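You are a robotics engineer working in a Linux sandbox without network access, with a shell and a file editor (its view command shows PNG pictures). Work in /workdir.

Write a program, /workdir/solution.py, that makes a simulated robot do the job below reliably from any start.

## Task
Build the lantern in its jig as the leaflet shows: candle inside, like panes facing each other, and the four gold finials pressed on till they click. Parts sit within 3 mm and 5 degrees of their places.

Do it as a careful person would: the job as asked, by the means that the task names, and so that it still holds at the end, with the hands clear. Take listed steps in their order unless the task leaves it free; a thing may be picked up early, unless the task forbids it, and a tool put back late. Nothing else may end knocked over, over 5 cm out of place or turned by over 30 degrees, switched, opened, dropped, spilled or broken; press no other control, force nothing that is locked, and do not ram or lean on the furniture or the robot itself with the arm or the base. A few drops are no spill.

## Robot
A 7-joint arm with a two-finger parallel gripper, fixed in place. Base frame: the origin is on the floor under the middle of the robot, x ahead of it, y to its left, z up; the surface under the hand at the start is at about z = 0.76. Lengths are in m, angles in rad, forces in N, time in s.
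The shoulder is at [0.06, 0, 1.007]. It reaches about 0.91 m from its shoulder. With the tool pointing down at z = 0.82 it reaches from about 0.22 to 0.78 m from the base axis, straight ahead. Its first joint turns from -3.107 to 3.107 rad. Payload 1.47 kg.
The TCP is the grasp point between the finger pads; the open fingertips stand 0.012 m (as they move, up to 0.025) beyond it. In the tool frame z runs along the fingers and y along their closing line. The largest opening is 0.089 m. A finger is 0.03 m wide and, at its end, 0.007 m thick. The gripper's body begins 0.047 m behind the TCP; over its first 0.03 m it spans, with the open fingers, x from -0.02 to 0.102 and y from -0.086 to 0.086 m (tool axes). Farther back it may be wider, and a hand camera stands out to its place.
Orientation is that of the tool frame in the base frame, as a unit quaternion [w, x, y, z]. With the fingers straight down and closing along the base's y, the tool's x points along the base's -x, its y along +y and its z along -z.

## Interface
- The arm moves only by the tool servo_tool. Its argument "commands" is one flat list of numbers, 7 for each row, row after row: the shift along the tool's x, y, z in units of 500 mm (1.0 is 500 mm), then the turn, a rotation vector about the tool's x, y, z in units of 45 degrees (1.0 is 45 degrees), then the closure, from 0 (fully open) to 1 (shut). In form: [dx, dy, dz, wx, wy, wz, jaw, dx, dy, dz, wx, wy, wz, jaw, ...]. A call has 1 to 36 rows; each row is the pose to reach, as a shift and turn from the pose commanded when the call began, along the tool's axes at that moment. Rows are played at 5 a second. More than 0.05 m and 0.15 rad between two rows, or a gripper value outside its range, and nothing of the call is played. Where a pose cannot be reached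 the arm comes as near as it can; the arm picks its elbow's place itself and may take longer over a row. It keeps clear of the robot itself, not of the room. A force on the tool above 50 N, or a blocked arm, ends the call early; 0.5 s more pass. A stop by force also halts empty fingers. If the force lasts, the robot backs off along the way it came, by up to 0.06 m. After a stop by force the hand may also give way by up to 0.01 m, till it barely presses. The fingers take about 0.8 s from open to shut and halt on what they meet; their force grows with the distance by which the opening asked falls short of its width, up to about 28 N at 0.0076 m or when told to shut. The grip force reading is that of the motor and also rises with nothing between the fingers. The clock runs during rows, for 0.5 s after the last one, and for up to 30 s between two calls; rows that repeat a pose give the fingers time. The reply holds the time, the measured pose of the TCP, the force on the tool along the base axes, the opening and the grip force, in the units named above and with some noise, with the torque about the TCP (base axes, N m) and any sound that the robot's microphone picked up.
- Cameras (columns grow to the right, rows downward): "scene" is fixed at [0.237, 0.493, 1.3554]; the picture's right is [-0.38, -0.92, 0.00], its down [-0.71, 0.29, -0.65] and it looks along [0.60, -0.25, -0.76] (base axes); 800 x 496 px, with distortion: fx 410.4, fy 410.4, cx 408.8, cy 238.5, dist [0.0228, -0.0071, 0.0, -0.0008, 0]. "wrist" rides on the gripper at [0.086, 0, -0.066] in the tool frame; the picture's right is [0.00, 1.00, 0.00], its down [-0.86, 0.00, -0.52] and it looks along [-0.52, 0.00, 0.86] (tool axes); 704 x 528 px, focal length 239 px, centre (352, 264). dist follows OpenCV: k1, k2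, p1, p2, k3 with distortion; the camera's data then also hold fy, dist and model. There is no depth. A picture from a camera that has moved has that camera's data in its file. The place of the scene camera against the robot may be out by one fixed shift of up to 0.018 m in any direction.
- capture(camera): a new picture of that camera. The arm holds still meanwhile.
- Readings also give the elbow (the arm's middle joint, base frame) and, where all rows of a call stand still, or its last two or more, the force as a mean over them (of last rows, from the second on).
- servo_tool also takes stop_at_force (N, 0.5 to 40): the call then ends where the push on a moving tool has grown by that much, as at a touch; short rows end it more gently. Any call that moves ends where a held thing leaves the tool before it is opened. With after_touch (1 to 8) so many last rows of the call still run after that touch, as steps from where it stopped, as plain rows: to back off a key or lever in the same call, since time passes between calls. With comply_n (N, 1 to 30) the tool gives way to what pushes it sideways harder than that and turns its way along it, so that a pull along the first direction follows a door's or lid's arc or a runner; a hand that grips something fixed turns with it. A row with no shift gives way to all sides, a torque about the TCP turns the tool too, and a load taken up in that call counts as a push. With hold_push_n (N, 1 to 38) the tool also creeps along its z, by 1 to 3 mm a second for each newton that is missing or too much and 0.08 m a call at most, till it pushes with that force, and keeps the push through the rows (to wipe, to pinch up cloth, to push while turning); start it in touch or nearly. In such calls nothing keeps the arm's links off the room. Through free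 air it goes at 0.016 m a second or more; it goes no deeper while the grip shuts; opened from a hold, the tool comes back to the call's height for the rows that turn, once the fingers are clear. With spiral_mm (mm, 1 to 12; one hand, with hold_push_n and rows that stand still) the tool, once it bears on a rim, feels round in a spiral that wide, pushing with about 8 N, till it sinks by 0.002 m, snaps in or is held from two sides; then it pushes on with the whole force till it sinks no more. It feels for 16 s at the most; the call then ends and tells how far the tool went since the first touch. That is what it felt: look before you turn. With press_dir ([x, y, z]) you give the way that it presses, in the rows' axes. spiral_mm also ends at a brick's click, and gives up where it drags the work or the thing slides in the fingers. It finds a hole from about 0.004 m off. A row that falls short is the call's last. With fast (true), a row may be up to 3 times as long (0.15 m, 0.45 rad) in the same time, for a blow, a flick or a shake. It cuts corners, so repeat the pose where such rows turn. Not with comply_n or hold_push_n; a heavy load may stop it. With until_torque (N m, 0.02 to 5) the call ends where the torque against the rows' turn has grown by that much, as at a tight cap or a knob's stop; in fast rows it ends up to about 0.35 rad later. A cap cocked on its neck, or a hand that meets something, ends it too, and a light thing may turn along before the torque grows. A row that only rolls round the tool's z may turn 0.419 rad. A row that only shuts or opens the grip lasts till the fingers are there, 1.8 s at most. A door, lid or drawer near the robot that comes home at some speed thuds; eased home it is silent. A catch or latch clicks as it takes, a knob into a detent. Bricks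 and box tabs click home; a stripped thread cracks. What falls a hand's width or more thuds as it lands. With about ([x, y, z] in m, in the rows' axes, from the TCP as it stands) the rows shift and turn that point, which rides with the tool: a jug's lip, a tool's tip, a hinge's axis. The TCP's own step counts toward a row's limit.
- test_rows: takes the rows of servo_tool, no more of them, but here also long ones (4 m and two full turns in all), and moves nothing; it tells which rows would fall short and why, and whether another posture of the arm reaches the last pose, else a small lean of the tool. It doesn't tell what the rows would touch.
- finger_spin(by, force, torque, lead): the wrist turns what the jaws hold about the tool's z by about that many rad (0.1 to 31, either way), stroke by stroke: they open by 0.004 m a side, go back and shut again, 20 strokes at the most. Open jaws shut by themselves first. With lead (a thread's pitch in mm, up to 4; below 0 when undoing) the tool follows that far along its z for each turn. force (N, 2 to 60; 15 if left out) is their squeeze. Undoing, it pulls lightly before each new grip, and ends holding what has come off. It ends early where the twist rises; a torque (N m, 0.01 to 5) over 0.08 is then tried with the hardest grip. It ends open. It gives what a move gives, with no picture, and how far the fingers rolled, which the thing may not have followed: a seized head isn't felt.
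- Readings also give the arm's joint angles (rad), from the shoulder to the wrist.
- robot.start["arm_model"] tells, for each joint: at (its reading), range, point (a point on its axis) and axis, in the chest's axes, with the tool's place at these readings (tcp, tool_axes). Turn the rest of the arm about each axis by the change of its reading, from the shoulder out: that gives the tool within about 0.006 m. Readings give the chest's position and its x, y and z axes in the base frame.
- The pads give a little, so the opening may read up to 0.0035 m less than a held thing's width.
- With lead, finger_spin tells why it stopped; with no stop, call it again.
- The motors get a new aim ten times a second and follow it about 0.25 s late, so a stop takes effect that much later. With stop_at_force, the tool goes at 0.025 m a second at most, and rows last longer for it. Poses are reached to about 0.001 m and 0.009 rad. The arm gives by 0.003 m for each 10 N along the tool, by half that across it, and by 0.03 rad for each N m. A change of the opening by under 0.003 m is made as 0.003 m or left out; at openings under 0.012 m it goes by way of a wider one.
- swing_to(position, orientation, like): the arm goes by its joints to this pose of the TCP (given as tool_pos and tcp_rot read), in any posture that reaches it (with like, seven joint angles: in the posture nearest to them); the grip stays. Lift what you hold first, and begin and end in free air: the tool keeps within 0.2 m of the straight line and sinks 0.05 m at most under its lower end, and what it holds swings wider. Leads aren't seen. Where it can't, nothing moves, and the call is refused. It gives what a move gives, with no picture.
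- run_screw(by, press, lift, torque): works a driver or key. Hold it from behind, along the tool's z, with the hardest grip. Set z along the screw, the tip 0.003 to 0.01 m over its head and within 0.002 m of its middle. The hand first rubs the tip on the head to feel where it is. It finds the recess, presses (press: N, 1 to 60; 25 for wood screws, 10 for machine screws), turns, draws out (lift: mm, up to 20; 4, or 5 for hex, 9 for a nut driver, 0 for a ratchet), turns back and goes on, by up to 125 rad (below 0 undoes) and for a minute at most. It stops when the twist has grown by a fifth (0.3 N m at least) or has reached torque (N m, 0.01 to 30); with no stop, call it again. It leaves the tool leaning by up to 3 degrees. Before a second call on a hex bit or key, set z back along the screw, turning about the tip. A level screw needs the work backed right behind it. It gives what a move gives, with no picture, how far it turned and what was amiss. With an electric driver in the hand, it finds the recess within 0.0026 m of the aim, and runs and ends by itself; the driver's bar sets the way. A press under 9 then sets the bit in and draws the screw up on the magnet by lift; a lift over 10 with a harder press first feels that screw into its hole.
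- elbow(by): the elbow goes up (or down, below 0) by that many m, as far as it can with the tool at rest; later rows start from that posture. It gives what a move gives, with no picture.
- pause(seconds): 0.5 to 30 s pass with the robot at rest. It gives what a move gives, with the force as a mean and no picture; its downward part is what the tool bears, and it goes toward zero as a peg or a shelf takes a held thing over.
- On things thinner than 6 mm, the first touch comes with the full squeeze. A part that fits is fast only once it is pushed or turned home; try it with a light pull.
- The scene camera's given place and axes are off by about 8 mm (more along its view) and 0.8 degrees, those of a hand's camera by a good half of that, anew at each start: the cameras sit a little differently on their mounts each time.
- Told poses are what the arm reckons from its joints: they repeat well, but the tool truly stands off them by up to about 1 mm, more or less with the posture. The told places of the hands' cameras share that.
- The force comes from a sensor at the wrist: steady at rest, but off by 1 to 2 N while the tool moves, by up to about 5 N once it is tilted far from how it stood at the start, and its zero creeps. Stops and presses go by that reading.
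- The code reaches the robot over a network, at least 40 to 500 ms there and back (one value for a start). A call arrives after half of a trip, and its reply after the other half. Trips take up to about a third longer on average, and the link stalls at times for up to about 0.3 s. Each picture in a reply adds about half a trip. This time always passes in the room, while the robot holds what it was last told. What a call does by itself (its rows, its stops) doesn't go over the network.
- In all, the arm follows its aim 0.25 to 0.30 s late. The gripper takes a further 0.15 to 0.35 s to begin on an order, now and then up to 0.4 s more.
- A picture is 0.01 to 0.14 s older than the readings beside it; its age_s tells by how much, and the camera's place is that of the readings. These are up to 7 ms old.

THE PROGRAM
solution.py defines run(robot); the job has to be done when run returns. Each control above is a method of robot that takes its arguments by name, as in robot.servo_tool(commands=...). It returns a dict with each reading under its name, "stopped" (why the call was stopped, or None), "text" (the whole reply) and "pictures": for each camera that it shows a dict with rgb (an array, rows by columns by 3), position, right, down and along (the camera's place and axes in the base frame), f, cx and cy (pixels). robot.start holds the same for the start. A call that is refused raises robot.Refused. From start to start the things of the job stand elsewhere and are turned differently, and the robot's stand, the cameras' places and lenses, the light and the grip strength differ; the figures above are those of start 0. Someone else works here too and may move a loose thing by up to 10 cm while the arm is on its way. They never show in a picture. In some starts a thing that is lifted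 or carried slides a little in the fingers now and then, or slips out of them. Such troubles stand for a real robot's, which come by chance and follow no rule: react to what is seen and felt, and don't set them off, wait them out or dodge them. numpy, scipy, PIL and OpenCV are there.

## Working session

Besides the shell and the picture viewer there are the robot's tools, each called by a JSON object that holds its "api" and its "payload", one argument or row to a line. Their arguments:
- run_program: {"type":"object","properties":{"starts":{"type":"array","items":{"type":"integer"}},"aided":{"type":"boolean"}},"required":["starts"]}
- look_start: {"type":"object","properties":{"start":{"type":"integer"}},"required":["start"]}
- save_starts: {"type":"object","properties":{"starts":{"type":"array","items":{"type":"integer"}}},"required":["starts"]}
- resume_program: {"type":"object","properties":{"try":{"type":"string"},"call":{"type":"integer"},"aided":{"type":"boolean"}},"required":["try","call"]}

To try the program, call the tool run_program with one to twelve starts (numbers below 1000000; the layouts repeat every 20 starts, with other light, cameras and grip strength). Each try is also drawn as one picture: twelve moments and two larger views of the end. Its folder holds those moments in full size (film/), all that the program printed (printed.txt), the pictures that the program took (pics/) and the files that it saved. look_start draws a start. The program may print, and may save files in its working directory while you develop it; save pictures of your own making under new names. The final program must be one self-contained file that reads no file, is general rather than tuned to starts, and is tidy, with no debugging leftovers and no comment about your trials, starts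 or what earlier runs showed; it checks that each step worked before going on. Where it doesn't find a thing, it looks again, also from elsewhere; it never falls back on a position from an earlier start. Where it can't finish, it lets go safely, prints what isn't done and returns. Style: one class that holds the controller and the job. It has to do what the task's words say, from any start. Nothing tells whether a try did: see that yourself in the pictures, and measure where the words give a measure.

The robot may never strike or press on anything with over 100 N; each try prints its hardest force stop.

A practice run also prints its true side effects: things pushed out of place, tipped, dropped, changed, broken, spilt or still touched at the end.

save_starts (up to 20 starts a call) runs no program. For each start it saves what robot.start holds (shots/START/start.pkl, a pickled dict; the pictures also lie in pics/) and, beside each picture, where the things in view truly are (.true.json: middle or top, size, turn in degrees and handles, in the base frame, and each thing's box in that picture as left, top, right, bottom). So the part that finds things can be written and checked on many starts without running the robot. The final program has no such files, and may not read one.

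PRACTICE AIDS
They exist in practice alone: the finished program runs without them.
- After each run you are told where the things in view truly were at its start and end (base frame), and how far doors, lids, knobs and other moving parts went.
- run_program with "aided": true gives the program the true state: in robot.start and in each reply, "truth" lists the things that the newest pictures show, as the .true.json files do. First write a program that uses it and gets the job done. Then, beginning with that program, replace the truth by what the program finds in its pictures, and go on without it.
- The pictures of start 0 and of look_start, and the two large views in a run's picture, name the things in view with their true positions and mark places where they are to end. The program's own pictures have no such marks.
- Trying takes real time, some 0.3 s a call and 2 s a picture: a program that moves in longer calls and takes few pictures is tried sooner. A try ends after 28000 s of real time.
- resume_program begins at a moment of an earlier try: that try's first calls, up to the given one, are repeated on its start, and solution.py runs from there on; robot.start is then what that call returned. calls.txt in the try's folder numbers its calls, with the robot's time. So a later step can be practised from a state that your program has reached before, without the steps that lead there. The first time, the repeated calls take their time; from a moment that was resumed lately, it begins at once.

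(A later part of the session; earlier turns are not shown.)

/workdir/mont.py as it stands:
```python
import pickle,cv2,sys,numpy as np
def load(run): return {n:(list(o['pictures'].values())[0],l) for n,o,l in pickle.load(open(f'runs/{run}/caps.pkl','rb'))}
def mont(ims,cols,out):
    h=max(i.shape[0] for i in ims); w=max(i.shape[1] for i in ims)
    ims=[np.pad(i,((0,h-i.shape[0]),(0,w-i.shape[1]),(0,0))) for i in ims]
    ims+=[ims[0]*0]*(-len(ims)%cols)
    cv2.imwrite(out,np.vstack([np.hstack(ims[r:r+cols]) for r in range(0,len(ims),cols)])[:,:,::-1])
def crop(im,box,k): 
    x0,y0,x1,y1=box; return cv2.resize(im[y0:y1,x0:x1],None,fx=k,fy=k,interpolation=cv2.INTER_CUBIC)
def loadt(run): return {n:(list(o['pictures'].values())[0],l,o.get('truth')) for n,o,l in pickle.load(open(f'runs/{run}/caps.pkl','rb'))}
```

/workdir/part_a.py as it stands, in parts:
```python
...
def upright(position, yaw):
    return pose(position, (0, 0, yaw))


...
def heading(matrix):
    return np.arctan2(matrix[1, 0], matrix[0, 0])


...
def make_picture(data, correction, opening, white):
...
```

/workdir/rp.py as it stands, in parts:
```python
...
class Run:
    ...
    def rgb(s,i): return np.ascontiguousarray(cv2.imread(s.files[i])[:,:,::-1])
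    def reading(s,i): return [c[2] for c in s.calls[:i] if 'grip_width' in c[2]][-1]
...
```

```bash
cd /workdir; tail -n +17 runs/010_start1/log.txt | cut -c1-170 | head -150
```

```text
[28 t44 p28] plan ==== candle lean 0 pick 0 place 0
      fit candle d [ 0.4 -0.4  0. ] [ 0.  0. -0.] n 82 s 0.77
[31 t55 p31] measure ERR [ 1.1 -0.4 -1.1] true yaw -90.0 tilt 0 joints [0.428, -0.129, 0.37, 2.354, 0.058, 0.906, 0.761]
[33 t60 p31] lower False z 0.8409 F [0.3, -0.3, 0.4]
      fit candle d [-2.9 -0.7  0.4] [ 0.   2.1 -0. ] n 30 s 0.24
[36 t64 p35] pick w 0.038
      fit candle d [-0.9  0.  -2.2] [ 0.  -1.6 -0. ] n 63 s 0.50
      fit candle d [ 0.  -0.6  0. ] [-0.7  0.   0. ] n 21 s 0.17
[40 t69 p40] track_held [-0.5 -0.8 44.3] [-0.1  2.   0.2] ERR [-1.3  0.6 -3.5] true yaw -90.0 tilt 0
      fit foot d [-0.2  0.2  0. ] [ 0.  0. -0.] n 67 s 1.00
      fit candle d [-0.3 -0.  -0.3] [-0.1 -0.2 -0. ] n 82 s 0.65
      fit candle d [ 0.  -0.8  0. ] [-1. -0. -0.] n 26 s 0.21
[42 t70 p42] track_held [-0.5 -0.  44.3] [-1.   2.   0.2] ERR [-1.   0.3 -3. ] true yaw -90.0 tilt 1
      fit foot d [-0.2  0.   0. ] [0. 0. 0.] n 67 s 1.00
[44 t73 p42] lower False z 0.8682 F [0.0, -0.3, -0.2] origin 3.0
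[45 t74 p42] lower False z 0.8652 F [0.0, -0.3, -0.2] origin -0.0
[46 t78 p42] lower True z 0.8575 F [-0.3, -0.3, 0.7] origin -7.7
      fit candle d [ 1.2 -0.7  0. ] [0. 0. 0.] n 76 s 0.69
[49 t81 p49] shows True ERR [-0.9  0.7 -1.1] true yaw -91.0 tilt 0
[49 t81 p49] plan ==== post lean 0 pick 90 place 0
      fit post d [-0.9  0.1  0. ] [0.  0.  0.6] n 47 s 0.54
[53 t88 p53] measure ERR [ 0.3 -0.7 -0.6] true yaw -90.0 tilt 0 joints [0.576, 0.213, 0.361, 1.801, -0.084, 1.145, -0.595]
[55 t92 p53] lower False z 0.8989 F [-0.1, -0.4, 0.2]
      fit post d [-5.9  0.8 -0.2] [ 0.   1.4 -0. ] n 42 s 0.55
[58 t97 p57] pick w 0.016
      fit post d [ 6.  -0.7  1. ] [-0.3 -1.4  0. ] n 48 s 0.59
      fit post d [ 0. -0.  0.] [-0.3 -0.  -0. ] n 32 s 0.40
[62 t103 p62] track_held [ 4.6  1.  85.3] [-0.6  0.9 -0. ] ERR [ 4.6 -1.1  0.1] true yaw -180.0 tilt 1
      fit foot d [-0.1 -0.2  0. ] [ 0.  0. -0.] n 66 s 1.00
      fit post d [ 0.5 -0.   0.4] [ 0.   0.1 -0. ] n 39 s 0.49
      fit post d [ 0.  -0.4  0. ] [-0.3 -0.   0. ] n 23 s 0.28
[64 t104 p64] track_held [ 4.6  1.4 85.3] [-0.8  0.9 -0. ] ERR [ 4.5 -1.  -0.2] true yaw 179.0 tilt 2
      fit foot d [0.1 0.2 0. ] [ 0.  0. -0.] n 71 s 1.00
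[66 t107 p64] lower False z 0.9223 F [-0.1, -0.4, -0.1] origin 16.0
[67 t109 p64] lower True z 0.9198 F [-0.2, -0.4, 0.8] origin 13.5
      fit post d [0.7 0.1 1.3] [0.1 1.5 0. ] n 40 s 0.49
      fit post d [-0.  -0.2  0. ] [-0.  0.  0.] n 25 s 0.31
[69 t111 p69] track_held [ 4.6  1.6 85.3] [-0.8  0.9 -0. ] ERR [ 4.9 -1.4 -0.9] true yaw 180.0 tilt 2
      fit foot d [-0.2 -0.2  0. ] [0. 0. 0.] n 69 s 1.00
[71 t113 p69] lower False z 0.9223 F [0.1, -0.2, -0.1] origin 16.0
[72 t115 p69] lower True z 0.9198 F [-0.2, -0.4, 0.9] origin 13.5
      fit post d [0.7 0.1 1.2] [0.2 1.  0. ] n 41 s 0.50
      fit post d [0. 0. 0.] [ 0. -0. -0.] n 28 s 0.35
[74 t117 p74] track_held [ 4.6  1.6 85.3] [-0.8  0.9 -0. ] ERR [ 4.7 -0.5 -0.6] true yaw 180.0 tilt 2
      fit foot d [0.2 0.1 0. ] [0. 0. 0.] n 70 s 1.00
      fit post d [0.4 0.1 1.1] [ 0.1  1.4 -0. ] n 43 s 0.52
      fit post d [-0.  -0.1  0. ] [-0.1  0.  -0. ] n 32 s 0.40
[76 t118 p76] track_held [ 4.6  1.7 85.3] [-0.9  0.9 -0. ] ERR [ 4.2 -0.8 -0.7] true yaw 180.0 tilt 2
      fit foot d [-0.1  0.1  0. ] [0. 0. 0.] n 67 s 1.00
[78 t121 p76] lower False z 0.9223 F [0.1, -0.3, -0.2] origin 16.0
[79 t123 p76] lower True z 0.9198 F [0.3, -0.4, 0.8] origin 13.5
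      fit post d [0.  0.1 0.8] [0.1 1.1 0. ] n 41 s 0.51
      fit post d [0.  0.2 0. ] [ 0.1 -0.  -0. ] n 26 s 0.32
[81 t124 p81] track_held [ 4.6  1.5 85.3] [-0.8  0.9 -0. ] ERR [ 4.9 -0.7 -0.9] true yaw 180.0 tilt 2
      fit foot d [-0.2  0.1  0. ] [0. 0. 0.] n 69 s 1.00
      fit post d [-0.   0.   0.6] [ 0.1  0.9 -0. ] n 41 s 0.51
      fit post d [0.  0.4 0. ] [ 0.3 -0.  -0. ] n 20 s 0.25
[83 t126 p83] track_held [ 4.6  1.  85.3] [-0.5  0.9 -0. ] ERR [ 5.  -1.1 -0.2] true yaw 180.0 tilt 2
      fit foot d [-0.1 -0.   0. ] [ 0.  0. -0.] n 70 s 1.00
[85 t128 p83] lower False z 0.9223 F [0.2, -0.2, -0.3] origin 16.0
[86 t130 p83] lower True z 0.9200 F [-0.2, -0.3, 0.7] origin 13.7
      fit post d [-0.1  0.   0.7] [ 0.1  1.1 -0. ] n 48 s 0.59
      fit post d [ 0.  -0.2  0. ] [-0.1  0.   0. ] n 31 s 0.38
[88 t132 p88] track_held [ 4.6  1.2 85.3] [-0.6  0.9 -0. ] ERR [ 4.7 -1.2 -0.6] true yaw -180.0 tilt 2
      fit foot d [ 0.1 -0.1  0. ] [0. 0. 0.] n 72 s 1.00
      fit post d [0.1 0.  0.9] [ 0.1  1.3 -0. ] n 39 s 0.48
      fit post d [-0.  -0.6  0. ] [-0.4 -0.   0. ] n 26 s 0.32
[90 t133 p90] track_held [ 4.6  1.8 85.3] [-1.   0.9 -0. ] ERR [ 5.  -0.6 -0.6] true yaw 180.0 tilt 2
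      fit foot d [-0.1  0.2  0. ] [ 0.  0. -0.] n 68 s 1.00
[92 t136 p90] lower False z 0.9223 F [0.2, -0.1, -0.2] origin 16.0
[93 t138 p90] lower True z 0.9200 F [0.0, -0.5, 0.8] origin 13.7
      fit post d [0.1 0.  1.3] [ 0.1  1.9 -0. ] n 38 s 0.47
      fit post d [0.  0.1 0. ] [ 0.1 -0.  -0. ] n 29 s 0.36
[95 t139 p95] track_held [ 4.6  1.6 85.3] [-0.9  0.9 -0. ] ERR [ 4.4 -0.5 -0.8] true yaw -180.0 tilt 2
      fit foot d [-0.1  0.2  0. ] [0. 0. 0.] n 67 s 1.00
      fit post d [-0.1  0.1  0.8] [0.1 1.3 0. ] n 42 s 0.51
      fit post d [-0.   0.1  0. ] [0.1 0.  0. ] n 27 s 0.33
[97 t140 p97] track_held [ 4.6  1.5 85.3] [-0.8  0.9 -0. ] ERR [ 5.2 -1.  -1. ] true yaw 180.0 tilt 2
      fit foot d [-0.  -0.1  0. ] [ 0.  0. -0.] n 72 s 1.00
[99 t143 p97] lower False z 0.9223 F [0.2, -0.3, 0.1] origin 16.0
[100 t145 p97] lower True z 0.9198 F [0.1, -0.4, 1.0] origin 13.5
      fit post d [-1.1  0.1 -1. ] [0.2 1.4 0. ] n 35 s 0.44
      fit post d [-0. -0.  0.] [ 0. -0.  0.] n 29 s 0.36
[102 t147 p102] track_held [ 4.6  1.6 85.3] [-0.8  0.9 -0. ] ERR [ 4.9 -1.1 -0.5] true yaw -180.0 tilt 2
      fit foot d [-0.  -0.1  0. ] [0. 0. 0.] n 72 s 1.00
      fit post d [-0.4  0.1  0.4] [0.1 1.3 0. ] n 43 s 0.52
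      fit post d [-0.  -0.1  0. ] [-0.1  0.   0. ] n 31 s 0.38
[104 t148 p104] track_held [ 4.6  1.7 85.3] [-1.   0.9 -0. ] ERR [ 4.8 -1.1 -0.5] true yaw 180.0 tilt 2
      fit foot d [ 0.  -0.1  0. ] [0. 0. 0.] n 66 s 1.00
[106 t151 p104] lower False z 0.9223 F [0.4, -0.2, 0.0] origin 16.0
[107 t153 p104] lower True z 0.9197 F [0.1, -0.1, 0.7] origin 13.4
      fit post d [-3.2  0.1  0.6] [ 0.1  2.7 -0. ] n 40 s 0.49
      fit post d [0.  0.7 0. ] [ 0.3  0.  -0. ] n 21 s 0.26
[109 t154 p109] track_held [ 1.5  0.9 85. ] [-0.6 -1.8 -0. ] ERR [ 4.6 -1.3 -0.4] true yaw 180.0 tilt 2
      fit foot d [-0.  -0.2  0. ] [0. 0. 0.] n 70 s 1.00
      fit post d [ 2.2 -0.  -1.2] [ 0.  -1.1  0. ] n 43 s 0.54
      fit post d [0.  0.5 0. ] [0.3 0.  0. ] n 28 s 0.34
[111 t155 p111] track_held [ 3.6  0.5 86.2] [-0.2 -0.7 -0. ] ERR [ 5.2 -0.3 -1.1] true yaw -180.0 tilt 0
      fit foot d [0.2 0.1 0. ] [ 0.  0. -0.] n 71 s 1.00
      fit post d [ 0.8 -0.   1.6] [-0.1 -0.1 -0. ] n 46 s 0.57
      fit post d [ 0.  -0.2  0. ] [-0.1  0.  -0. ] n 25 s 0.30
[113 t157 p113] track_held [ 4.5  0.8 84.6] [-0.4 -0.7 -0. ] ERR [ 5.7 -0.4  0.8] true yaw -180.0 tilt 0
      fit foot d [-0.1  0.   0. ] [ 0.  0. -0.] n 71 s 1.00
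      fit post d [-1.1  0.1 -2.3] [ 0.1 -0.3  0. ] n 39 s 0.49
      fit post d [0.  0.4 0. ] [ 0.2 -0.  -0. ] n 30 s 0.37
[115 t158 p115] track_held [ 3.3  0.3 86.8] [-0.1 -0.3 -0. ] ERR [ 4.8 -0.1 -1.6] true yaw 180.0 tilt 0
      fit foot d [0.  0.1 0. ] [ 0.  0. -0.] n 73 s 1.00
[117 t160 p115] lower False z 0.9237 F [0.1, -0.2, -0.2] origin 16.0
[118 t163 p115] lower True z 0.9198 F [0.2, -0.2, 0.5] origin 12.1
      fit post d [-2.   0.   2.3] [0. 2. 0.] n 42 s 0.53
      fit post d [0.  0.1 0. ] [ 0.1 -0.   0. ] n 28 s 0.34
[120 t164 p120] track_held [ 1.3  0.1 84.7] [ 0.  -2.3 -0. ] ERR [ 4.4 -1.1 -0.4] true yaw 180.0 tilt 1
      fit foot d [ 0.1 -0.   0. ] [0. 0. 0.] n 75 s 1.00
      fit post d [ 3.1 -0.1  0.3] [-0.  -1.3 -0. ] n 54 s 0.67
      fit post d [0.  0.3 0. ] [0.1 0.  0. ] n 31 s 0.38
[122 t165 p122] track_held [ 4.4 -0.1 84.5] [ 0. -1. -0.] ERR [ 6.3 -0.   0.4] true yaw -180.0 tilt 1
      fit foot d [ 0.1 -0.2  0. ] [ 0.  0. -0.] n 64 s 1.00
      fit post d [0.1 0.  0.4] [0.  0.3 0. ] n 49 s 0.60
      fit post d [-0.   0.4  0. ] [0.3 0.  0. ] n 30 s 0.37
[124 t167 p124] track_held [ 4.4 -0.5 84.5] [ 0.3 -1.  -0. ] ERR [ 6.  -0.3  0.4] true yaw -180.0 tilt 1
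      fit foot d [0.2 0.  0. ] [ 0.  0. -0.] n 65 s 1.00
[126 t170 p124] lower False z 0.9213 F [0.1, -0.1, -0.2] origin 16.0
[127 t172 p124] lower False z 0.9113 F [0.6, -0.3, -0.1] origin 6.0
[128 t175 p124] lower True z 0.9069 F [0.2, 0.0, 0.3] origin 1.6
      fit post d [-0.3 -0.1  0. ] [ 0.  0. -0.] n 51 s 0.57
[131 t178 p131] shows True ERR [ 0.5 -0.2 -0.6] true yaw 180.0 tilt 0
[131 t178 p131] plan ==== post lean 10 pick 1 place 0
      fit post d [ 0.  -0.2  0. ] [ 0.   0.  -0.7] n 44 s 0.49
[135 t184 p135] measure ERR [ 0.3 -0.3 -0.6] true yaw -90.0 tilt 0 joints [0.653, 0.344, 0.445, 1.669, -0.332, 1.096, 1.201]
[137 t188 p135] lower False z 0.8987 F [0.1, -0.1, -0.1]
      fit post d [ 0.2 -0.3  0.7] [-0.3  0.3 -0. ] n 48 s 0.64
[140 t193 p139] pick w 0.016
      fit post d [ 0.4  0.1 -0.2] [0.  0.4 0. ] n 44 s 0.58
      fit post d [ 0.  -0.3  0. ] [-0.3  0.  -0. ] n 40 s 0.53
[144 t199 p144] track_held [-13.3  -0.   85.4] [ -0.  -10.2   0.2] ERR [-0.1  0.3 -0.8] true yaw -90.0 tilt 0
      fit foot d [-0.2  0.2  0. ] [ 0.  0. -0.] n 51 s 1.00
      fit post d [-0.   0.1 -0.8] [0.  0.3 0. ] n 46 s 0.61
      fit post d [-0.  0.  0.] [-0. -0. -0.] n 42 s 0.57
[146 t200 p146] track_held [-13.3  -0.   85.4] [ -0.1 -10.2   0.2] ERR [ 0.3 -0.  -0.1] true yaw -90.0 tilt 0
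      fit foot d [-0.3  0.1  0. ] [ 0.  0. -0.] n 49 s 1.00
[148 t203 p146] lower False z 0.9233 F [-0.1, -0.2, -0.1] origin 16.0
[149 t205 p146] lower True z 0.9190 F [0.1, -0.2, -0.1] origin 11.7
      fit post d [ 0.1 -0.  -0.3] [-0.1  0.8 -0. ] n 45 s 0.60
      fit post d [-0.  -0.2  0. ] [-0.1  0.  -0. ] n 39 s 0.52
[151 t207 p151] track_held [-13.3   0.1  85.4] [ -0.2 -10.2   0.1] ERR [-0.2  0.1  0.3] true yaw -90.0 tilt 0
      fit foot d [-0.1  0.4  0. ] [ 0.   0.  -0.1] n 49 s 1.00
[153 t209 p151] lower False z 0.9233 F [-0.2, -0.2, -0.2] origin 16.0
[154 t212 p151] lower False z 0.9133 F [0.1, -0.3, -0.2] origin 6.0
[155 t215 p151] lower True z 0.9082 F [-0.2, -0.3, 0.9] origin 0.9
      fit post d [-0.4 -0.2  0. ] [0.  0.  0.4] n 50 s 0.57
```

```bash
cd /workdir; grep -v '      fit' runs/010_start1/log.txt | tail -n +62 | grep -v 'lower False' | cut -c1-150; echo; grep -v '      fit' runs/010_start10/log.txt | grep -v '^     ' | grep -v 'lower False' | cut -c1-150 | tail -n +8 | head -60
```

```text
[118 t163 p115] lower True z 0.9198 F [0.2, -0.2, 0.5] origin 12.1
[120 t164 p120] track_held [ 1.3  0.1 84.7] [ 0.  -2.3 -0. ] ERR [ 4.4 -1.1 -0.4] true yaw 180.0 tilt 1
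[122 t165 p122] track_held [ 4.4 -0.1 84.5] [ 0. -1. -0.] ERR [ 6.3 -0.   0.4] true yaw -180.0 tilt 1
[124 t167 p124] track_held [ 4.4 -0.5 84.5] [ 0.3 -1.  -0. ] ERR [ 6.  -0.3  0.4] true yaw -180.0 tilt 1
[128 t175 p124] lower True z 0.9069 F [0.2, 0.0, 0.3] origin 1.6
[131 t178 p131] shows True ERR [ 0.5 -0.2 -0.6] true yaw 180.0 tilt 0
[131 t178 p131] plan ==== post lean 10 pick 1 place 0
[135 t184 p135] measure ERR [ 0.3 -0.3 -0.6] true yaw -90.0 tilt 0 joints [0.653, 0.344, 0.445, 1.669, -0.332, 1.096, 1.201]
[140 t193 p139] pick w 0.016
[144 t199 p144] track_held [-13.3  -0.   85.4] [ -0.  -10.2   0.2] ERR [-0.1  0.3 -0.8] true yaw -90.0 tilt 0
[146 t200 p146] track_held [-13.3  -0.   85.4] [ -0.1 -10.2   0.2] ERR [ 0.3 -0.  -0.1] true yaw -90.0 tilt 0
[149 t205 p146] lower True z 0.9190 F [0.1, -0.2, -0.1] origin 11.7
[151 t207 p151] track_held [-13.3   0.1  85.4] [ -0.2 -10.2   0.1] ERR [-0.2  0.1  0.3] true yaw -90.0 tilt 0
[155 t215 p151] lower True z 0.9082 F [-0.2, -0.3, 0.9] origin 0.9
[158 t218 p158] shows True ERR [ 0.3  0.1 -0.6] true yaw -90.0 tilt 0
[158 t218 p158] plan ==== post lean 0 pick -93 place -90
[162 t225 p162] measure ERR [ 0.3  0.2 -0.6] true yaw -90.0 tilt 0 joints [0.531, 0.386, 0.332, 1.569, -0.129, 1.21, 2.498]
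[167 t234 p166] pick w 0.016
[171 t240 p171] track_held [-0.6  0.  86.1] [-0.1 -0.  -0.5] ERR [ 0.   0.4 -1.1] true yaw -90.0 tilt 0
[175 t248 p171] lower True z 0.9067 F [-0.1, -0.3, 0.4] origin -0.3
[178 t251 p178] shows True ERR [ 0.7 -0.4 -0.6] true yaw -91.0 tilt 0
[178 t251 p178] plan ==== post lean 10 pick -1 place 0
[182 t258 p182] measure ERR [ 0.7 -0.1 -0.6] true yaw -90.0 tilt 0 joints [0.609, 0.501, 0.419, 1.449, -0.374, 1.154, 1.134]
[187 t267 p186] pick w 0.016
[191 t273 p191] track_held [-12.8  -0.3  85. ] [  0.2 -10.   -0. ] ERR [ 0.3  0.  -1.3] true yaw -90.0 tilt 0
[193 t274 p193] track_held [-12.8  -0.3  85. ] [  0.2 -10.   -0. ] ERR [ 0.1  0.3 -1.2] true yaw -90.0 tilt 0
[197 t282 p193] lower True z 0.9068 F [-0.7, -0.2, 1.6] origin -0.1
[200 t286 p200] shows True ERR [ 0.5  0.  -0.6] true yaw -90.0 tilt 0
[200 t286 p200] plan ==== pink pane lean 0 pick 90 place -90
[204 t292 p204] measure ERR [ 0.7  0.  -1.1] true yaw -90.0 tilt 0 joints [0.499, -0.56, -0.874, 2.386, -0.456, 1.18, -1.669]
[209 t301 p208] pick w 0.0028
[214 t310 p214] track_held [ 0.7  0.1 94.3] [ 0.   0.2 -0.1] ERR [-0.2 -0.4 -1.2] true yaw 90.0 tilt 0
[216 t311 p216] track_held [ 0.7 -0.1 94.3] [0.  0.2 0.2] ERR [ 0.4 -0.5 -1.3] true yaw 90.0 tilt 0
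[221 t326 p216] lower True z 0.9153 F [-0.3, -0.1, 0.9] origin 0.1
[224 t330 p224] shows True ERR [ 0.4 -1.3 -1.1] true yaw 90.0 tilt 0
[224 t330 p224] plan ==== blue pane lean 0 pick -91 place 0
[228 t335 p228] measure ERR [ 0.7  0.7 -1.1] true yaw -90.0 tilt 0 joints [0.161, -0.508, -0.288, 2.519, -0.154, 1.119, 1.555]
[233 t345 p232] pick w 0.0028
[237 t351 p237] track_held [ 0.7 -0.2 94.4] [-0.2  0.7  0.4] ERR [ 0.2  0.1 -1.7] true yaw 0.0 tilt 0
[239 t352 p239] track_held [ 0.7 -0.2 94.4] [-0.2  0.7  0.4] ERR [-0.3 -0.2 -1.2] true yaw 1.0 tilt 1
[244 t367 p239] lower True z 0.9150 F [-0.4, -0.1, 1.2] origin -0.3
[247 t371 p247] shows True ERR [ 0.3 -0.4 -1.1] true yaw 1.0 tilt 0
[247 t371 p247] plan ==== blue pane lean 0 pick -90 place 0
[251 t377 p251] measure ERR [ 0.2 -0.1 -1.1] true yaw -90.0 tilt 0 joints [-0.003, -0.176, -0.407, 2.243, -0.079, 1.063, 1.213]
[256 t386 p255] pick w 0.0028
[260 t393 p260] track_held [ 0.4 -0.  94.8] [ 0.1  0.1 -0.3] ERR [-0.  -0.6 -1.3] true yaw 0.0 tilt 0
[262 t394 p262] track_held [ 0.4 -0.1 94.8] [ 0.   0.1 -0. ] ERR [ 0.2 -0.3 -1.4] true yaw 0.0 tilt 0
[267 t409 p262] lower True z 0.9155 F [-0.2, -0.2, 0.8] origin -0.2
[270 t413 p270] shows True ERR [-0.6 -0.2 -1.1] true yaw 0.0 tilt 0
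[270 t413 p270] plan ==== pink pane lean 0 pick -90 place -90
[274 t419 p274] measure ERR [ 1.2  0.5 -1.1] true yaw -90.0 tilt 0 joints [0.026, -0.274, -0.157, 2.344, -0.049, 1.07, 1.468]
[279 t428 p278] pick w 0.0028
[283 t433 p283] track_held [-0.3 -0.2 95.2] [ 0.1  0.  -0.2] ERR [ 0.2  0.7 -0.5] true yaw -90.0 tilt 0
[288 t447 p283] lower True z 0.9158 F [-0.1, 0.0, 0.9] origin -0.3
[291 t451 p291] shows True ERR [ 0.3  0.9 -1.1] true yaw -90.0 tilt 0
[291 t451 p291] plan ==== top frame lean 0 pick 90 place -90
[296 t460 p296] measure ERR [ 0.4 -0.4 -1.1] true yaw -90.0 tilt 0 joints [0.524, 0.155, 0.11, 1.986, -0.021, 1.005, -0.923]
[301 t469 p300] pick w 0.014
[306 t478 p306] track_held [-0.6 -0.2 49.8] [-0.  -0.2  0. ] ERR [ 0.4 -0.1 -1.2] true yaw 90.0 tilt 0
[308 t479 p308] track_held [-0.6 -0.2 49.8] [ 0.  -0.2  0. ] ERR [ 0.   0.1 -0.8] true yaw 90.0 tilt 0
[312 t488 p308] lower True z 0.9707 F [-0.2, 0.0, 0.8] origin 100.0
[315 t492 p315] shows True ERR [-0.4 -0.5 -1.1] true yaw 90.0 tilt 0
[315 t492 p315] plan ==== finial lean 0 pick 0 place 0
[318 t497 p318] measure ERR [ 0.  -0.2 -0.6] true yaw -90.0 tilt 0 joints [0.4, -0.522, -0.456, 2.676, -0.272, 0.96, 0.162]
[323 t506 p322] pick w 0.018
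[327 t512 p327] track_held [-0.2  0.  30. ] [ 0.  -0.   0.2] ERR [ 0.   0.  -1.8] true yaw -90.0 tilt 1
[331 t519 p327] lower True z 0.9600 F [-0.4, 0.2, 1.2] origin 109.1
[334 t523 p334] shows True ERR [ 0.8 -1.3 -2.6] true yaw -89.0 tilt 0
[337 t529 p334] lower True z 0.9769 F [-0.3, 0.0, 0.9]
   !!! 341 snap None [0.4702, 0.1693, 0.9754] [-1.5, -0.6, 15.9]
[342 t536 p334] press_home 
[342 t536 p334] plan ==== finial lean 0 pick -90 place 0
[346 t542 p346] measure ERR [ 0.1 -1.  -0.6] true yaw -90.0 tilt 0 joints [0.035, -0.447, -0.288, 2.648, -0.155, 0.937, 1.44]
[351 t551 p350] pick w 0.018
[355 t557 p355] track_held [ 0.3  0.2 30.1] [-0.  -0.3 -0. ] ERR [ 0.9 -0.2 -1.3] true yaw 0.0 tilt 0
[357 t558 p357] track_held [ 0.3  0.  30.1] [-0.  -0.3 -0. ] ERR [ 1.4 -0.3 -1.2] true yaw 0.0 tilt 0
[361 t566 p357] lower True z 0.9602 F [-0.4, -0.1, 0.9] origin 109.2
[364 t569 p364] shows True ERR [ 0.2 -0.7 -2.6] true yaw -3.0 tilt 0
[367 t576 p364] lower True z 0.9768 F [-0.5, 0.1, 0.9]
   !!! 371 snap None [0.4707, 0.0732, 0.9754] [-1.8, -0.3, 17.7]
[372 t583 p364] press_home 
[372 t583 p364] plan ==== finial lean 0 pick -90 place 0
[376 t589 p376] measure ERR [ 0.3 -0.6 -0.6] true yaw -90.0 tilt 0 joints [-0.044, -0.37, -0.38, 2.58, -0.171, 0.916, 1.271]
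[381 t598 p380] pick w 0.018
[385 t604 p385] track_held [-4.1 -0.  32.2] [ 0.4 -2.9 -0.3] ERR [-3.2 -0.2 -4.2] true yaw 0.0 tilt 0
[387 t606 p387] track_held [-4.1 -0.  32.2] [ 0.5 -2.9 -0.2] ERR [-3.2  0.1 -4.7] true yaw 0.0 tilt 3
[391 t612 p387] lower True z 0.9682 F [-0.5, 0.2, 0.8] origin 114.9
[393 t613 p393] track_held [-4.1 -0.1 32.2] [ 0.7 -2.9 -0.2] ERR [-2.7 -0.8 -3.8] true yaw 0.0 tilt 3
[397 t620 p393] lower True z 0.9684 F [-0.5, 0.2, 0.9] origin 115.1
[399 t621 p399] track_held [-5.8 -0.2 33.7] [ 1.3 -4.9 -0.2] ERR [-3.6 -1.  -5.5] true yaw 1.0 tilt 3
[401 t623 p401] track_held [-5.8 -0.3 33.7] [ 1.4 -4.9 -0.2] ERR [-4.4 -0.2 -5.8] true yaw 1.0 tilt 5
[405 t630 p401] lower True z 0.9686 F [-0.6, 0.3, 0.6] origin 113.6
[407 t631 p407] track_held [-5.8 -0.4 33.7] [ 1.4 -4.9 -0.2] ERR [-3.7 -0.1 -6.2] true yaw 1.0 tilt 5
[409 t632 p409] track_held [-5.8 -0.3 33.7] [ 1.4 -4.9 -0.2] ERR [-3.4 -0.3 -6.5] true yaw 1.0 tilt 5
[413 t640 p409] lower True z 0.9602 F [-0.9, 0.3, 1.4] origin 105.2
[416 t644 p416] shows True ERR [-0.8 -0.9 -2.6] true yaw 0.0 tilt 0
[419 t650 p416] lower True z 0.9768 F [-0.6, 0.1, 0.7]
   !!! 422 snap None [0.374, 0.1681, 0.9754] [-1.8, 0.1, 13.3]
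[423 t656 p416] press_home 
[423 t656 p416] plan ==== finial lean 0 pick 0 place 0
[427 t663 p427] measure ERR [ 0.3  0.1 -0.6] true yaw -90.0 tilt 0 joints [0.274, -0.361, -0.831, 2.482, -0.333, 0.935, -0.319]
[432 t672 p431] pick w 0.018
[436 t677 p436] track_held [-2.3 -1.1 32.8] [ 0.2 -2.  -0.1] ERR [-2.2  0.9 -4.8] true yaw -90.0 tilt 1
[438 t678 p438] track_held [-2.3 -1.1 32.8] [ 0.2 -2.  -0.1] ERR [-2.   0.6 -4.1] true yaw -90.0 tilt 2
[442 t685 p438] lower True z 0.9684 F [-0.6, 0.3, 1.1] origin 114.7
[444 t686 p444] track_held [-2.3 -1.4 32.8] [ 0.2 -2.  -0.1] ERR [-2.2  1.7 -4.4] true yaw -90.0 tilt 2
[448 t693 p444] lower True z 0.9684 F [-0.8, 0.3, 0.7] origin 114.7
[450 t694 p450] track_held [-2.3 -1.4 32.8] [ 0.1 -2.  -0.1] ERR [-2.   1.2 -4.5] true yaw -90.0 tilt 2
[452 t695 p452] track_held [-2.3 -1.5 32.8] [-0.1 -2.  -0.1] ERR [-1.5  1.1 -4.5] true yaw -90.0 tilt 2
[456 t702 p452] lower True z 0.9684 F [-0.8, 0.0, 0.6] origin 114.7
[458 t703 p458] track_held [-2.3 -1.5 32.8] [-0.1 -2.  -0.1] ERR [-2.4  1.2 -4.2] true yaw -90.0 tilt 1
[460 t704 p460] track_held [-2.3 -1.5 32.8] [-0.2 -2.  -0.1] ERR [-1.5  1.  -4.5] true yaw -90.0 tilt 1
[464 t712 p460] lower True z 0.9600 F [-0.7, 0.1, 1.3] origin 106.3
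[467 t716 p467] shows True ERR [-0.5 -0.7 -2.6] true yaw -91.0 tilt 0
[470 t722 p467] lower True z 0.9768 F [-0.6, 0.0, 1.0]
   !!! 474 snap None [0.3751, 0.072, 0.9756] [-2.0, -0.2, 18.8]
[475 t729 p467] press_home 
[477 t732 p467] let_go 

[46 t78 p42] lower True z 0.8579 F [-0.7, 0.2, 1.1] origin -7.8
[49 t82 p49] shows True ERR [ 0.3  1.4 -1. ] true yaw -90.0 tilt 0
[49 t82 p49] plan ==== post lean 0 pick -89 place 0
[53 t88 p53] measure ERR [ 0.4  0.7 -0.5] true yaw -90.0 tilt 0 joints [0.695, 0.583, 0.035, 1.251, -0.023, 1.311, 2.288]
[58 t98 p57] pick w 0.0161
[62 t104 p62] track_held [ 0.2  0.1 86.8] [-0.3 -0.1 -0.1] ERR [-0.1  0.4 -1.1] true yaw 0.0 tilt 0
[66 t113 p62] lower True z 0.9074 F [-0.1, 0.1, 1.0] origin -0.4
[69 t116 p69] shows True ERR [ 0.5  0.3 -0.5] true yaw 0.0 tilt 0
[69 t116 p69] plan ==== post lean 20 pick -1 place 0
[75 t126 p73] let_go 
[83 t135 p83] survey 
[83 t135 p83] plan ==== post lean 20 pick 0 place 0
[86 t146 p86] measure ERR [ 0.   0.9 -0.5] true yaw -90.0 tilt 0 joints [0.778, 0.555, 0.136, 1.374, -0.398, 1.026, 1.059]
[91 t155 p90] pick w 0.0161
[95 t161 p95] track_held [-22.7   0.2  88. ] [ -0.4 -14.3  -0.1] ERR [-0.1 -0.  19.5] true yaw -90.0 tilt 1
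[97 t162 p97] track_held [-26.2   0.2 104.1] [ -0.3 -15.7  -0.1] ERR [0.6 0.3 3.7] true yaw -90.0 tilt 2
[99 t164 p99] track_held [-26.9   0.2 109. ] [ -0.3 -15.4  -0.1] ERR [ 0.3  0.2 -1.2] true yaw -90.0 tilt 0
[103 t172 p99] lower True z 0.9327 F [-0.6, 0.0, 0.8] origin -0.6
[106 t176 p106] shows True ERR [ 0.1  0.6 -0.5] true yaw -90.0 tilt 0
[106 t176 p106] plan ==== post lean 20 pick 90 place 0
[109 t181 p109] measure ERR [ 0.1  0.1 -0.5] true yaw -90.0 tilt 0 joints [0.363, 0.651, 0.288, 1.239, 0.131, 1.084, -1.04]
[114 t190 p113] pick w 0.0161
[118 t196 p118] track_held [-25.7  -0.5  81.1] [  0.1 -20.1   0.4] ERR [ 0.2  1.  -1.2] true yaw -179.0 tilt 0
[120 t198 p120] track_held [-25.7  -0.5  81.1] [  0.1 -20.1   0.4] ERR [-0.1  0.6 -1. ] true yaw -179.0 tilt 0
[124 t206 p120] lower True z 0.9061 F [-0.5, -0.1, 0.9] origin 0.1
[127 t209 p127] shows True ERR [ 1.2  0.7 -0.5] true yaw -179.0 tilt 0
[127 t209 p127] plan ==== post lean 30 pick -0 place 0
[131 t215 p131] measure ERR [ 0.3  0.6 -0.5] true yaw -90.0 tilt 0 joints [0.656, 0.698, 0.257, 1.223, -0.677, 0.97, 1.154]
[136 t224 p135] pick w 0.0161
[140 t230 p140] track_held [-23.    2.   58.5] [ -0.6 -35.3  -0.2] ERR [ 8.  -1.  20.7] true yaw -90.0 tilt 0
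[142 t232 p142] track_held [-20.3   2.4  54.8] [ -0.9 -36.4  -0.3] ERR [ 7.  -1.8 26.2] true yaw -90.0 tilt 5
[144 t233 p144] track_held [-20.3   3.5  54.8] [ -1.4 -36.4  -0.5] ERR [ 6.8 -1.8 26.3] true yaw -90.0 tilt 6
[146 t235 p146] track_held [-19.9   4.   53.1] [ -1.8 -37.1  -0.6] ERR [ 7.3 -2.7 27.8] true yaw -90.0 tilt 5
[148 t238 p146] lower True z 0.8948 F [0.1, -2.8, -1.3] origin 19.3
[150 t239 p150] track_held [-19.9   3.   48.4] [ -1.2 -38.8  -0.4] ERR [ 5.7 -1.9 21.7] true yaw -91.0 tilt 4
[152 t240 p152] track_held [-18.5   3.1  46.8] [ -1.3 -39.   -0.4] ERR [ 5.9 -1.4 24.5] true yaw -90.0 tilt 5
[154 t242 p154] track_held [-17.    4.7  43.4] [ -2.2 -40.1  -0.7] ERR [ 6.  -2.6 28. ] true yaw -90.0 tilt 4
[156 t243 p156] track_held [-16.4   3.8  38.7] [ -1.8 -41.9  -0.6] ERR [ 5.  -2.5 31.1] true yaw -90.0 tilt 4
[158 t245 p156] lower True z 0.8891 F [-2.6, -3.9, 0.3] origin 28.3
[160 t246 p160] track_held [-16.4   3.8  38.7] [ -1.8 -41.9  -0.6] ERR [ 4.9 -2.2 24.8] true yaw -90.0 tilt 1
[162 t248 p162] track_held [-29.4   4.3  46.2] [ -1.8 -43.8  -0.5] ERR [ 2.2 -2.1 10.5] true yaw -91.0 tilt 1
[164 t249 p164] track_held [-29.4   3.2  46.2] [ -1.5 -43.8  -0.4] ERR [ 2.3 -1.4 11. ] true yaw -91.0 tilt 2
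[166 t250 p166] track_held [-31.    2.6  45.1] [ -1.2 -44.6  -0.3] ERR [ 1.1 -1.4 11.1] true yaw -90.0 tilt 2
[169 t255 p166] lower True z 0.8884 F [-0.7, -4.5, -0.7] origin 13.5
[171 t256 p171] track_held [-49.6   2.4  42.2] [ -0.8 -52.4  -0. ] ERR [-6.6 -0.8 -1.1] true yaw -90.0 tilt 1
[173 t258 p173] track_held [-48.2   1.9  44.5] [ -0.3 -50.9   0.3] ERR [-5.4 -0.7 -2.2] true yaw -90.0 tilt 8
[175 t259 p175] track_held [-50.3   2.5  41.4] [ -0.8 -53.1  -0. ] ERR [-7.2 -1.  -1.9] true yaw -90.0 tilt 6
[177 t261 p177] track_held [-50.3   2.5  41.4] [ -0.8 -53.1  -0. ] ERR [-7.1 -1.1 -1.6] true yaw -90.0 tilt 8
[180 t266 p177] lower True z 0.8980 F [-1.0, -0.5, 0.6] origin 11.9
[182 t267 p182] track_held [-50.3   2.5  41.4] [ -0.8 -53.1  -0. ] ERR [-6.7 -0.9 -1.7] true yaw -90.0 tilt 8
[184 t268 p184] track_held [-50.3   2.5  41.4] [ -0.8 -53.1  -0. ] ERR [-7.1 -0.9 -1.6] true yaw -90.0 tilt 9
[187 t273 p184] lower True z 0.8983 F [-0.6, -0.8, 0.4] origin 12.2
[189 t275 p189] track_held [-50.3   2.5  41.4] [ -0.8 -53.1  -0. ] ERR [-6.4 -1.1 -2.3] true yaw -90.0 tilt 8
[191 t276 p191] track_held [-50.3   2.5  41.4] [ -0.8 -53.1  -0. ] ERR [-6.3 -0.7 -2.2] true yaw -90.0 tilt 8
[194 t281 p191] lower True z 0.8982 F [-0.3, -0.6, 0.2] origin 12.1
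[196 t283 p196] track_held [-48.2   1.7  44.4] [ -0.  -51.    0.4] ERR [-4.8 -0.9 -2.5] true yaw -90.0 tilt 8
[198 t284 p198] track_held [-41.5   1.4  24.7] [ -0.4 -56.3   0.2] ERR [-11.3  -0.7  15.3] true yaw -90.0 tilt 6
[200 t285 p200] track_held [-42.6   0.2  24. ] [  0.2 -57.1   0.5] ERR [-13.5   0.3  13.4] true yaw -90.0 tilt 11
[202 t287 p202] track_held [-42.2  -0.2  26.7] [  0.4 -56.2   0.6] ERR [-12.2  -0.3  11.9] true yaw -90.0 tilt 11
[204 t289 p202] lower True z 0.8969 F [-1.1, -1.1, 1.3] origin 25.9
```

```bash
cd /workdir; cat > t9.py <<'E'
from rp import *
for n in sys.argv[1:]:
    r=Run(n); print(n); prev=None
    for i in r.caps[12:]:
        rd=r.reading(i)
        if rd['grasp_force']<12 or rd['grip_width']<.001: prev=None; continue
        d=r.calls[i-1][2]['pictures']['wrist']; d=dict(d); d['rgb']=np.zeros((2,2,3),np.uint8); T=make_picture(d,np.eye(4),0,None).tool
        t=min([t for t in r.calls[i-1][2]['truth'] if t['size'][0]<.2],key=lambda t:np.linalg.norm(t['centre']-(T[:3,3]-[0,0,.035])))
        off=(np.array(t['centre'])-T[:3,3])@upright((0,0,0),heading(T))[:3,:3]*1e3
        if prev is None or np.linalg.norm(off-prev)>1.8: print('  ',i,rd['t'],t['name'],off.round(1),t['tilt'],rd['grip_width'],rd['grasp_force'],'' if prev is None else '<<< slip')
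        if prev is None or np.linalg.norm(off-prev)>1.8: prev=off
E
python t9.py 010_start10 010_start1; python - <<'E'
from rp import *
r=Run('010_start10')
ims=[crop((255*(r.rgb(i)/255)**.7).astype(np.uint8),(252,170,452,500),2) for i in (57,62,73,90,95,99,113,118,135,140)]
mont(ims,5,'v/m.png')
E
```

```text
010_start10
   35 62.6 battery candle [-0.9 -0.4 -9.5] 0 0.0381 25.8 
   57 95.6 grooved post [  1.   -0.4 -32.8] 0 0.0161 26.0 
   90 152.8 grooved post [  4.1  -0.4 -31.1] 0 0.0161 25.9 
   95 161.0 grooved post [  3.7   0.2 -57.7] 1 0.0161 26.0 <<< slip
   97 162.3 grooved post [  1.1  -0.  -58.6] 2 0.0161 26.0 <<< slip
   113 188.1 grooved post [  3.7   0.1 -31. ] 0 0.0161 25.8 
   135 222.1 grooved post [  6.   -0.6 -30.4] 0 0.0161 25.8 
   142 232.0 grooved post [  9.1   0.2 -30.2] 5 0.0161 26.1 <<< slip
   150 238.9 grooved post [  9.1   0.1 -19.7] 4 0.0161 25.6 <<< slip
   160 246.4 grooved post [  8.6  -0.  -11.9] 1 0.0161 26.0 <<< slip
   173 258.0 grooved post [ 10.   -0.8 -10.7] 8 0.0161 26.4 <<< slip
010_start1
   35 62.4 battery candle [-0.9  0.3 -9.1] 0 0.038 22.3 
   57 94.8 grooved post [ -0.   -0.  -32.2] 0 0.016 22.5 
   69 110.6 grooved post [ -1.6   1.1 -32. ] 2 0.016 23.1 <<< slip
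   111 155.4 grooved post [ -0.    0.2 -32.5] 0 0.016 23.0 <<< slip
   139 190.7 grooved post [  1.7   0.2 -32.3] 0 0.016 23.2 
   151 206.6 grooved post [  2.3   0.2 -34.2] 0 0.016 23.1 <<< slip
   166 232.2 grooved post [ -0.4  -0.2 -32. ] 0 0.016 22.8 
   186 264.7 grooved post [  1.5   0.4 -31.9] 0 0.016 22.5 Traceback (most recent call last):
  File "/workdir/t9.py", line 8, in <module>
    t=min([t for t in r.calls[i-1][2]['truth'] if t['size'][0]<.2],key=lambda t:np.linalg.norm(t['centre']-(T[:3,3]-[0,0,.035])))
                                                  ~^^^^^^^^
KeyError: 'size'
```

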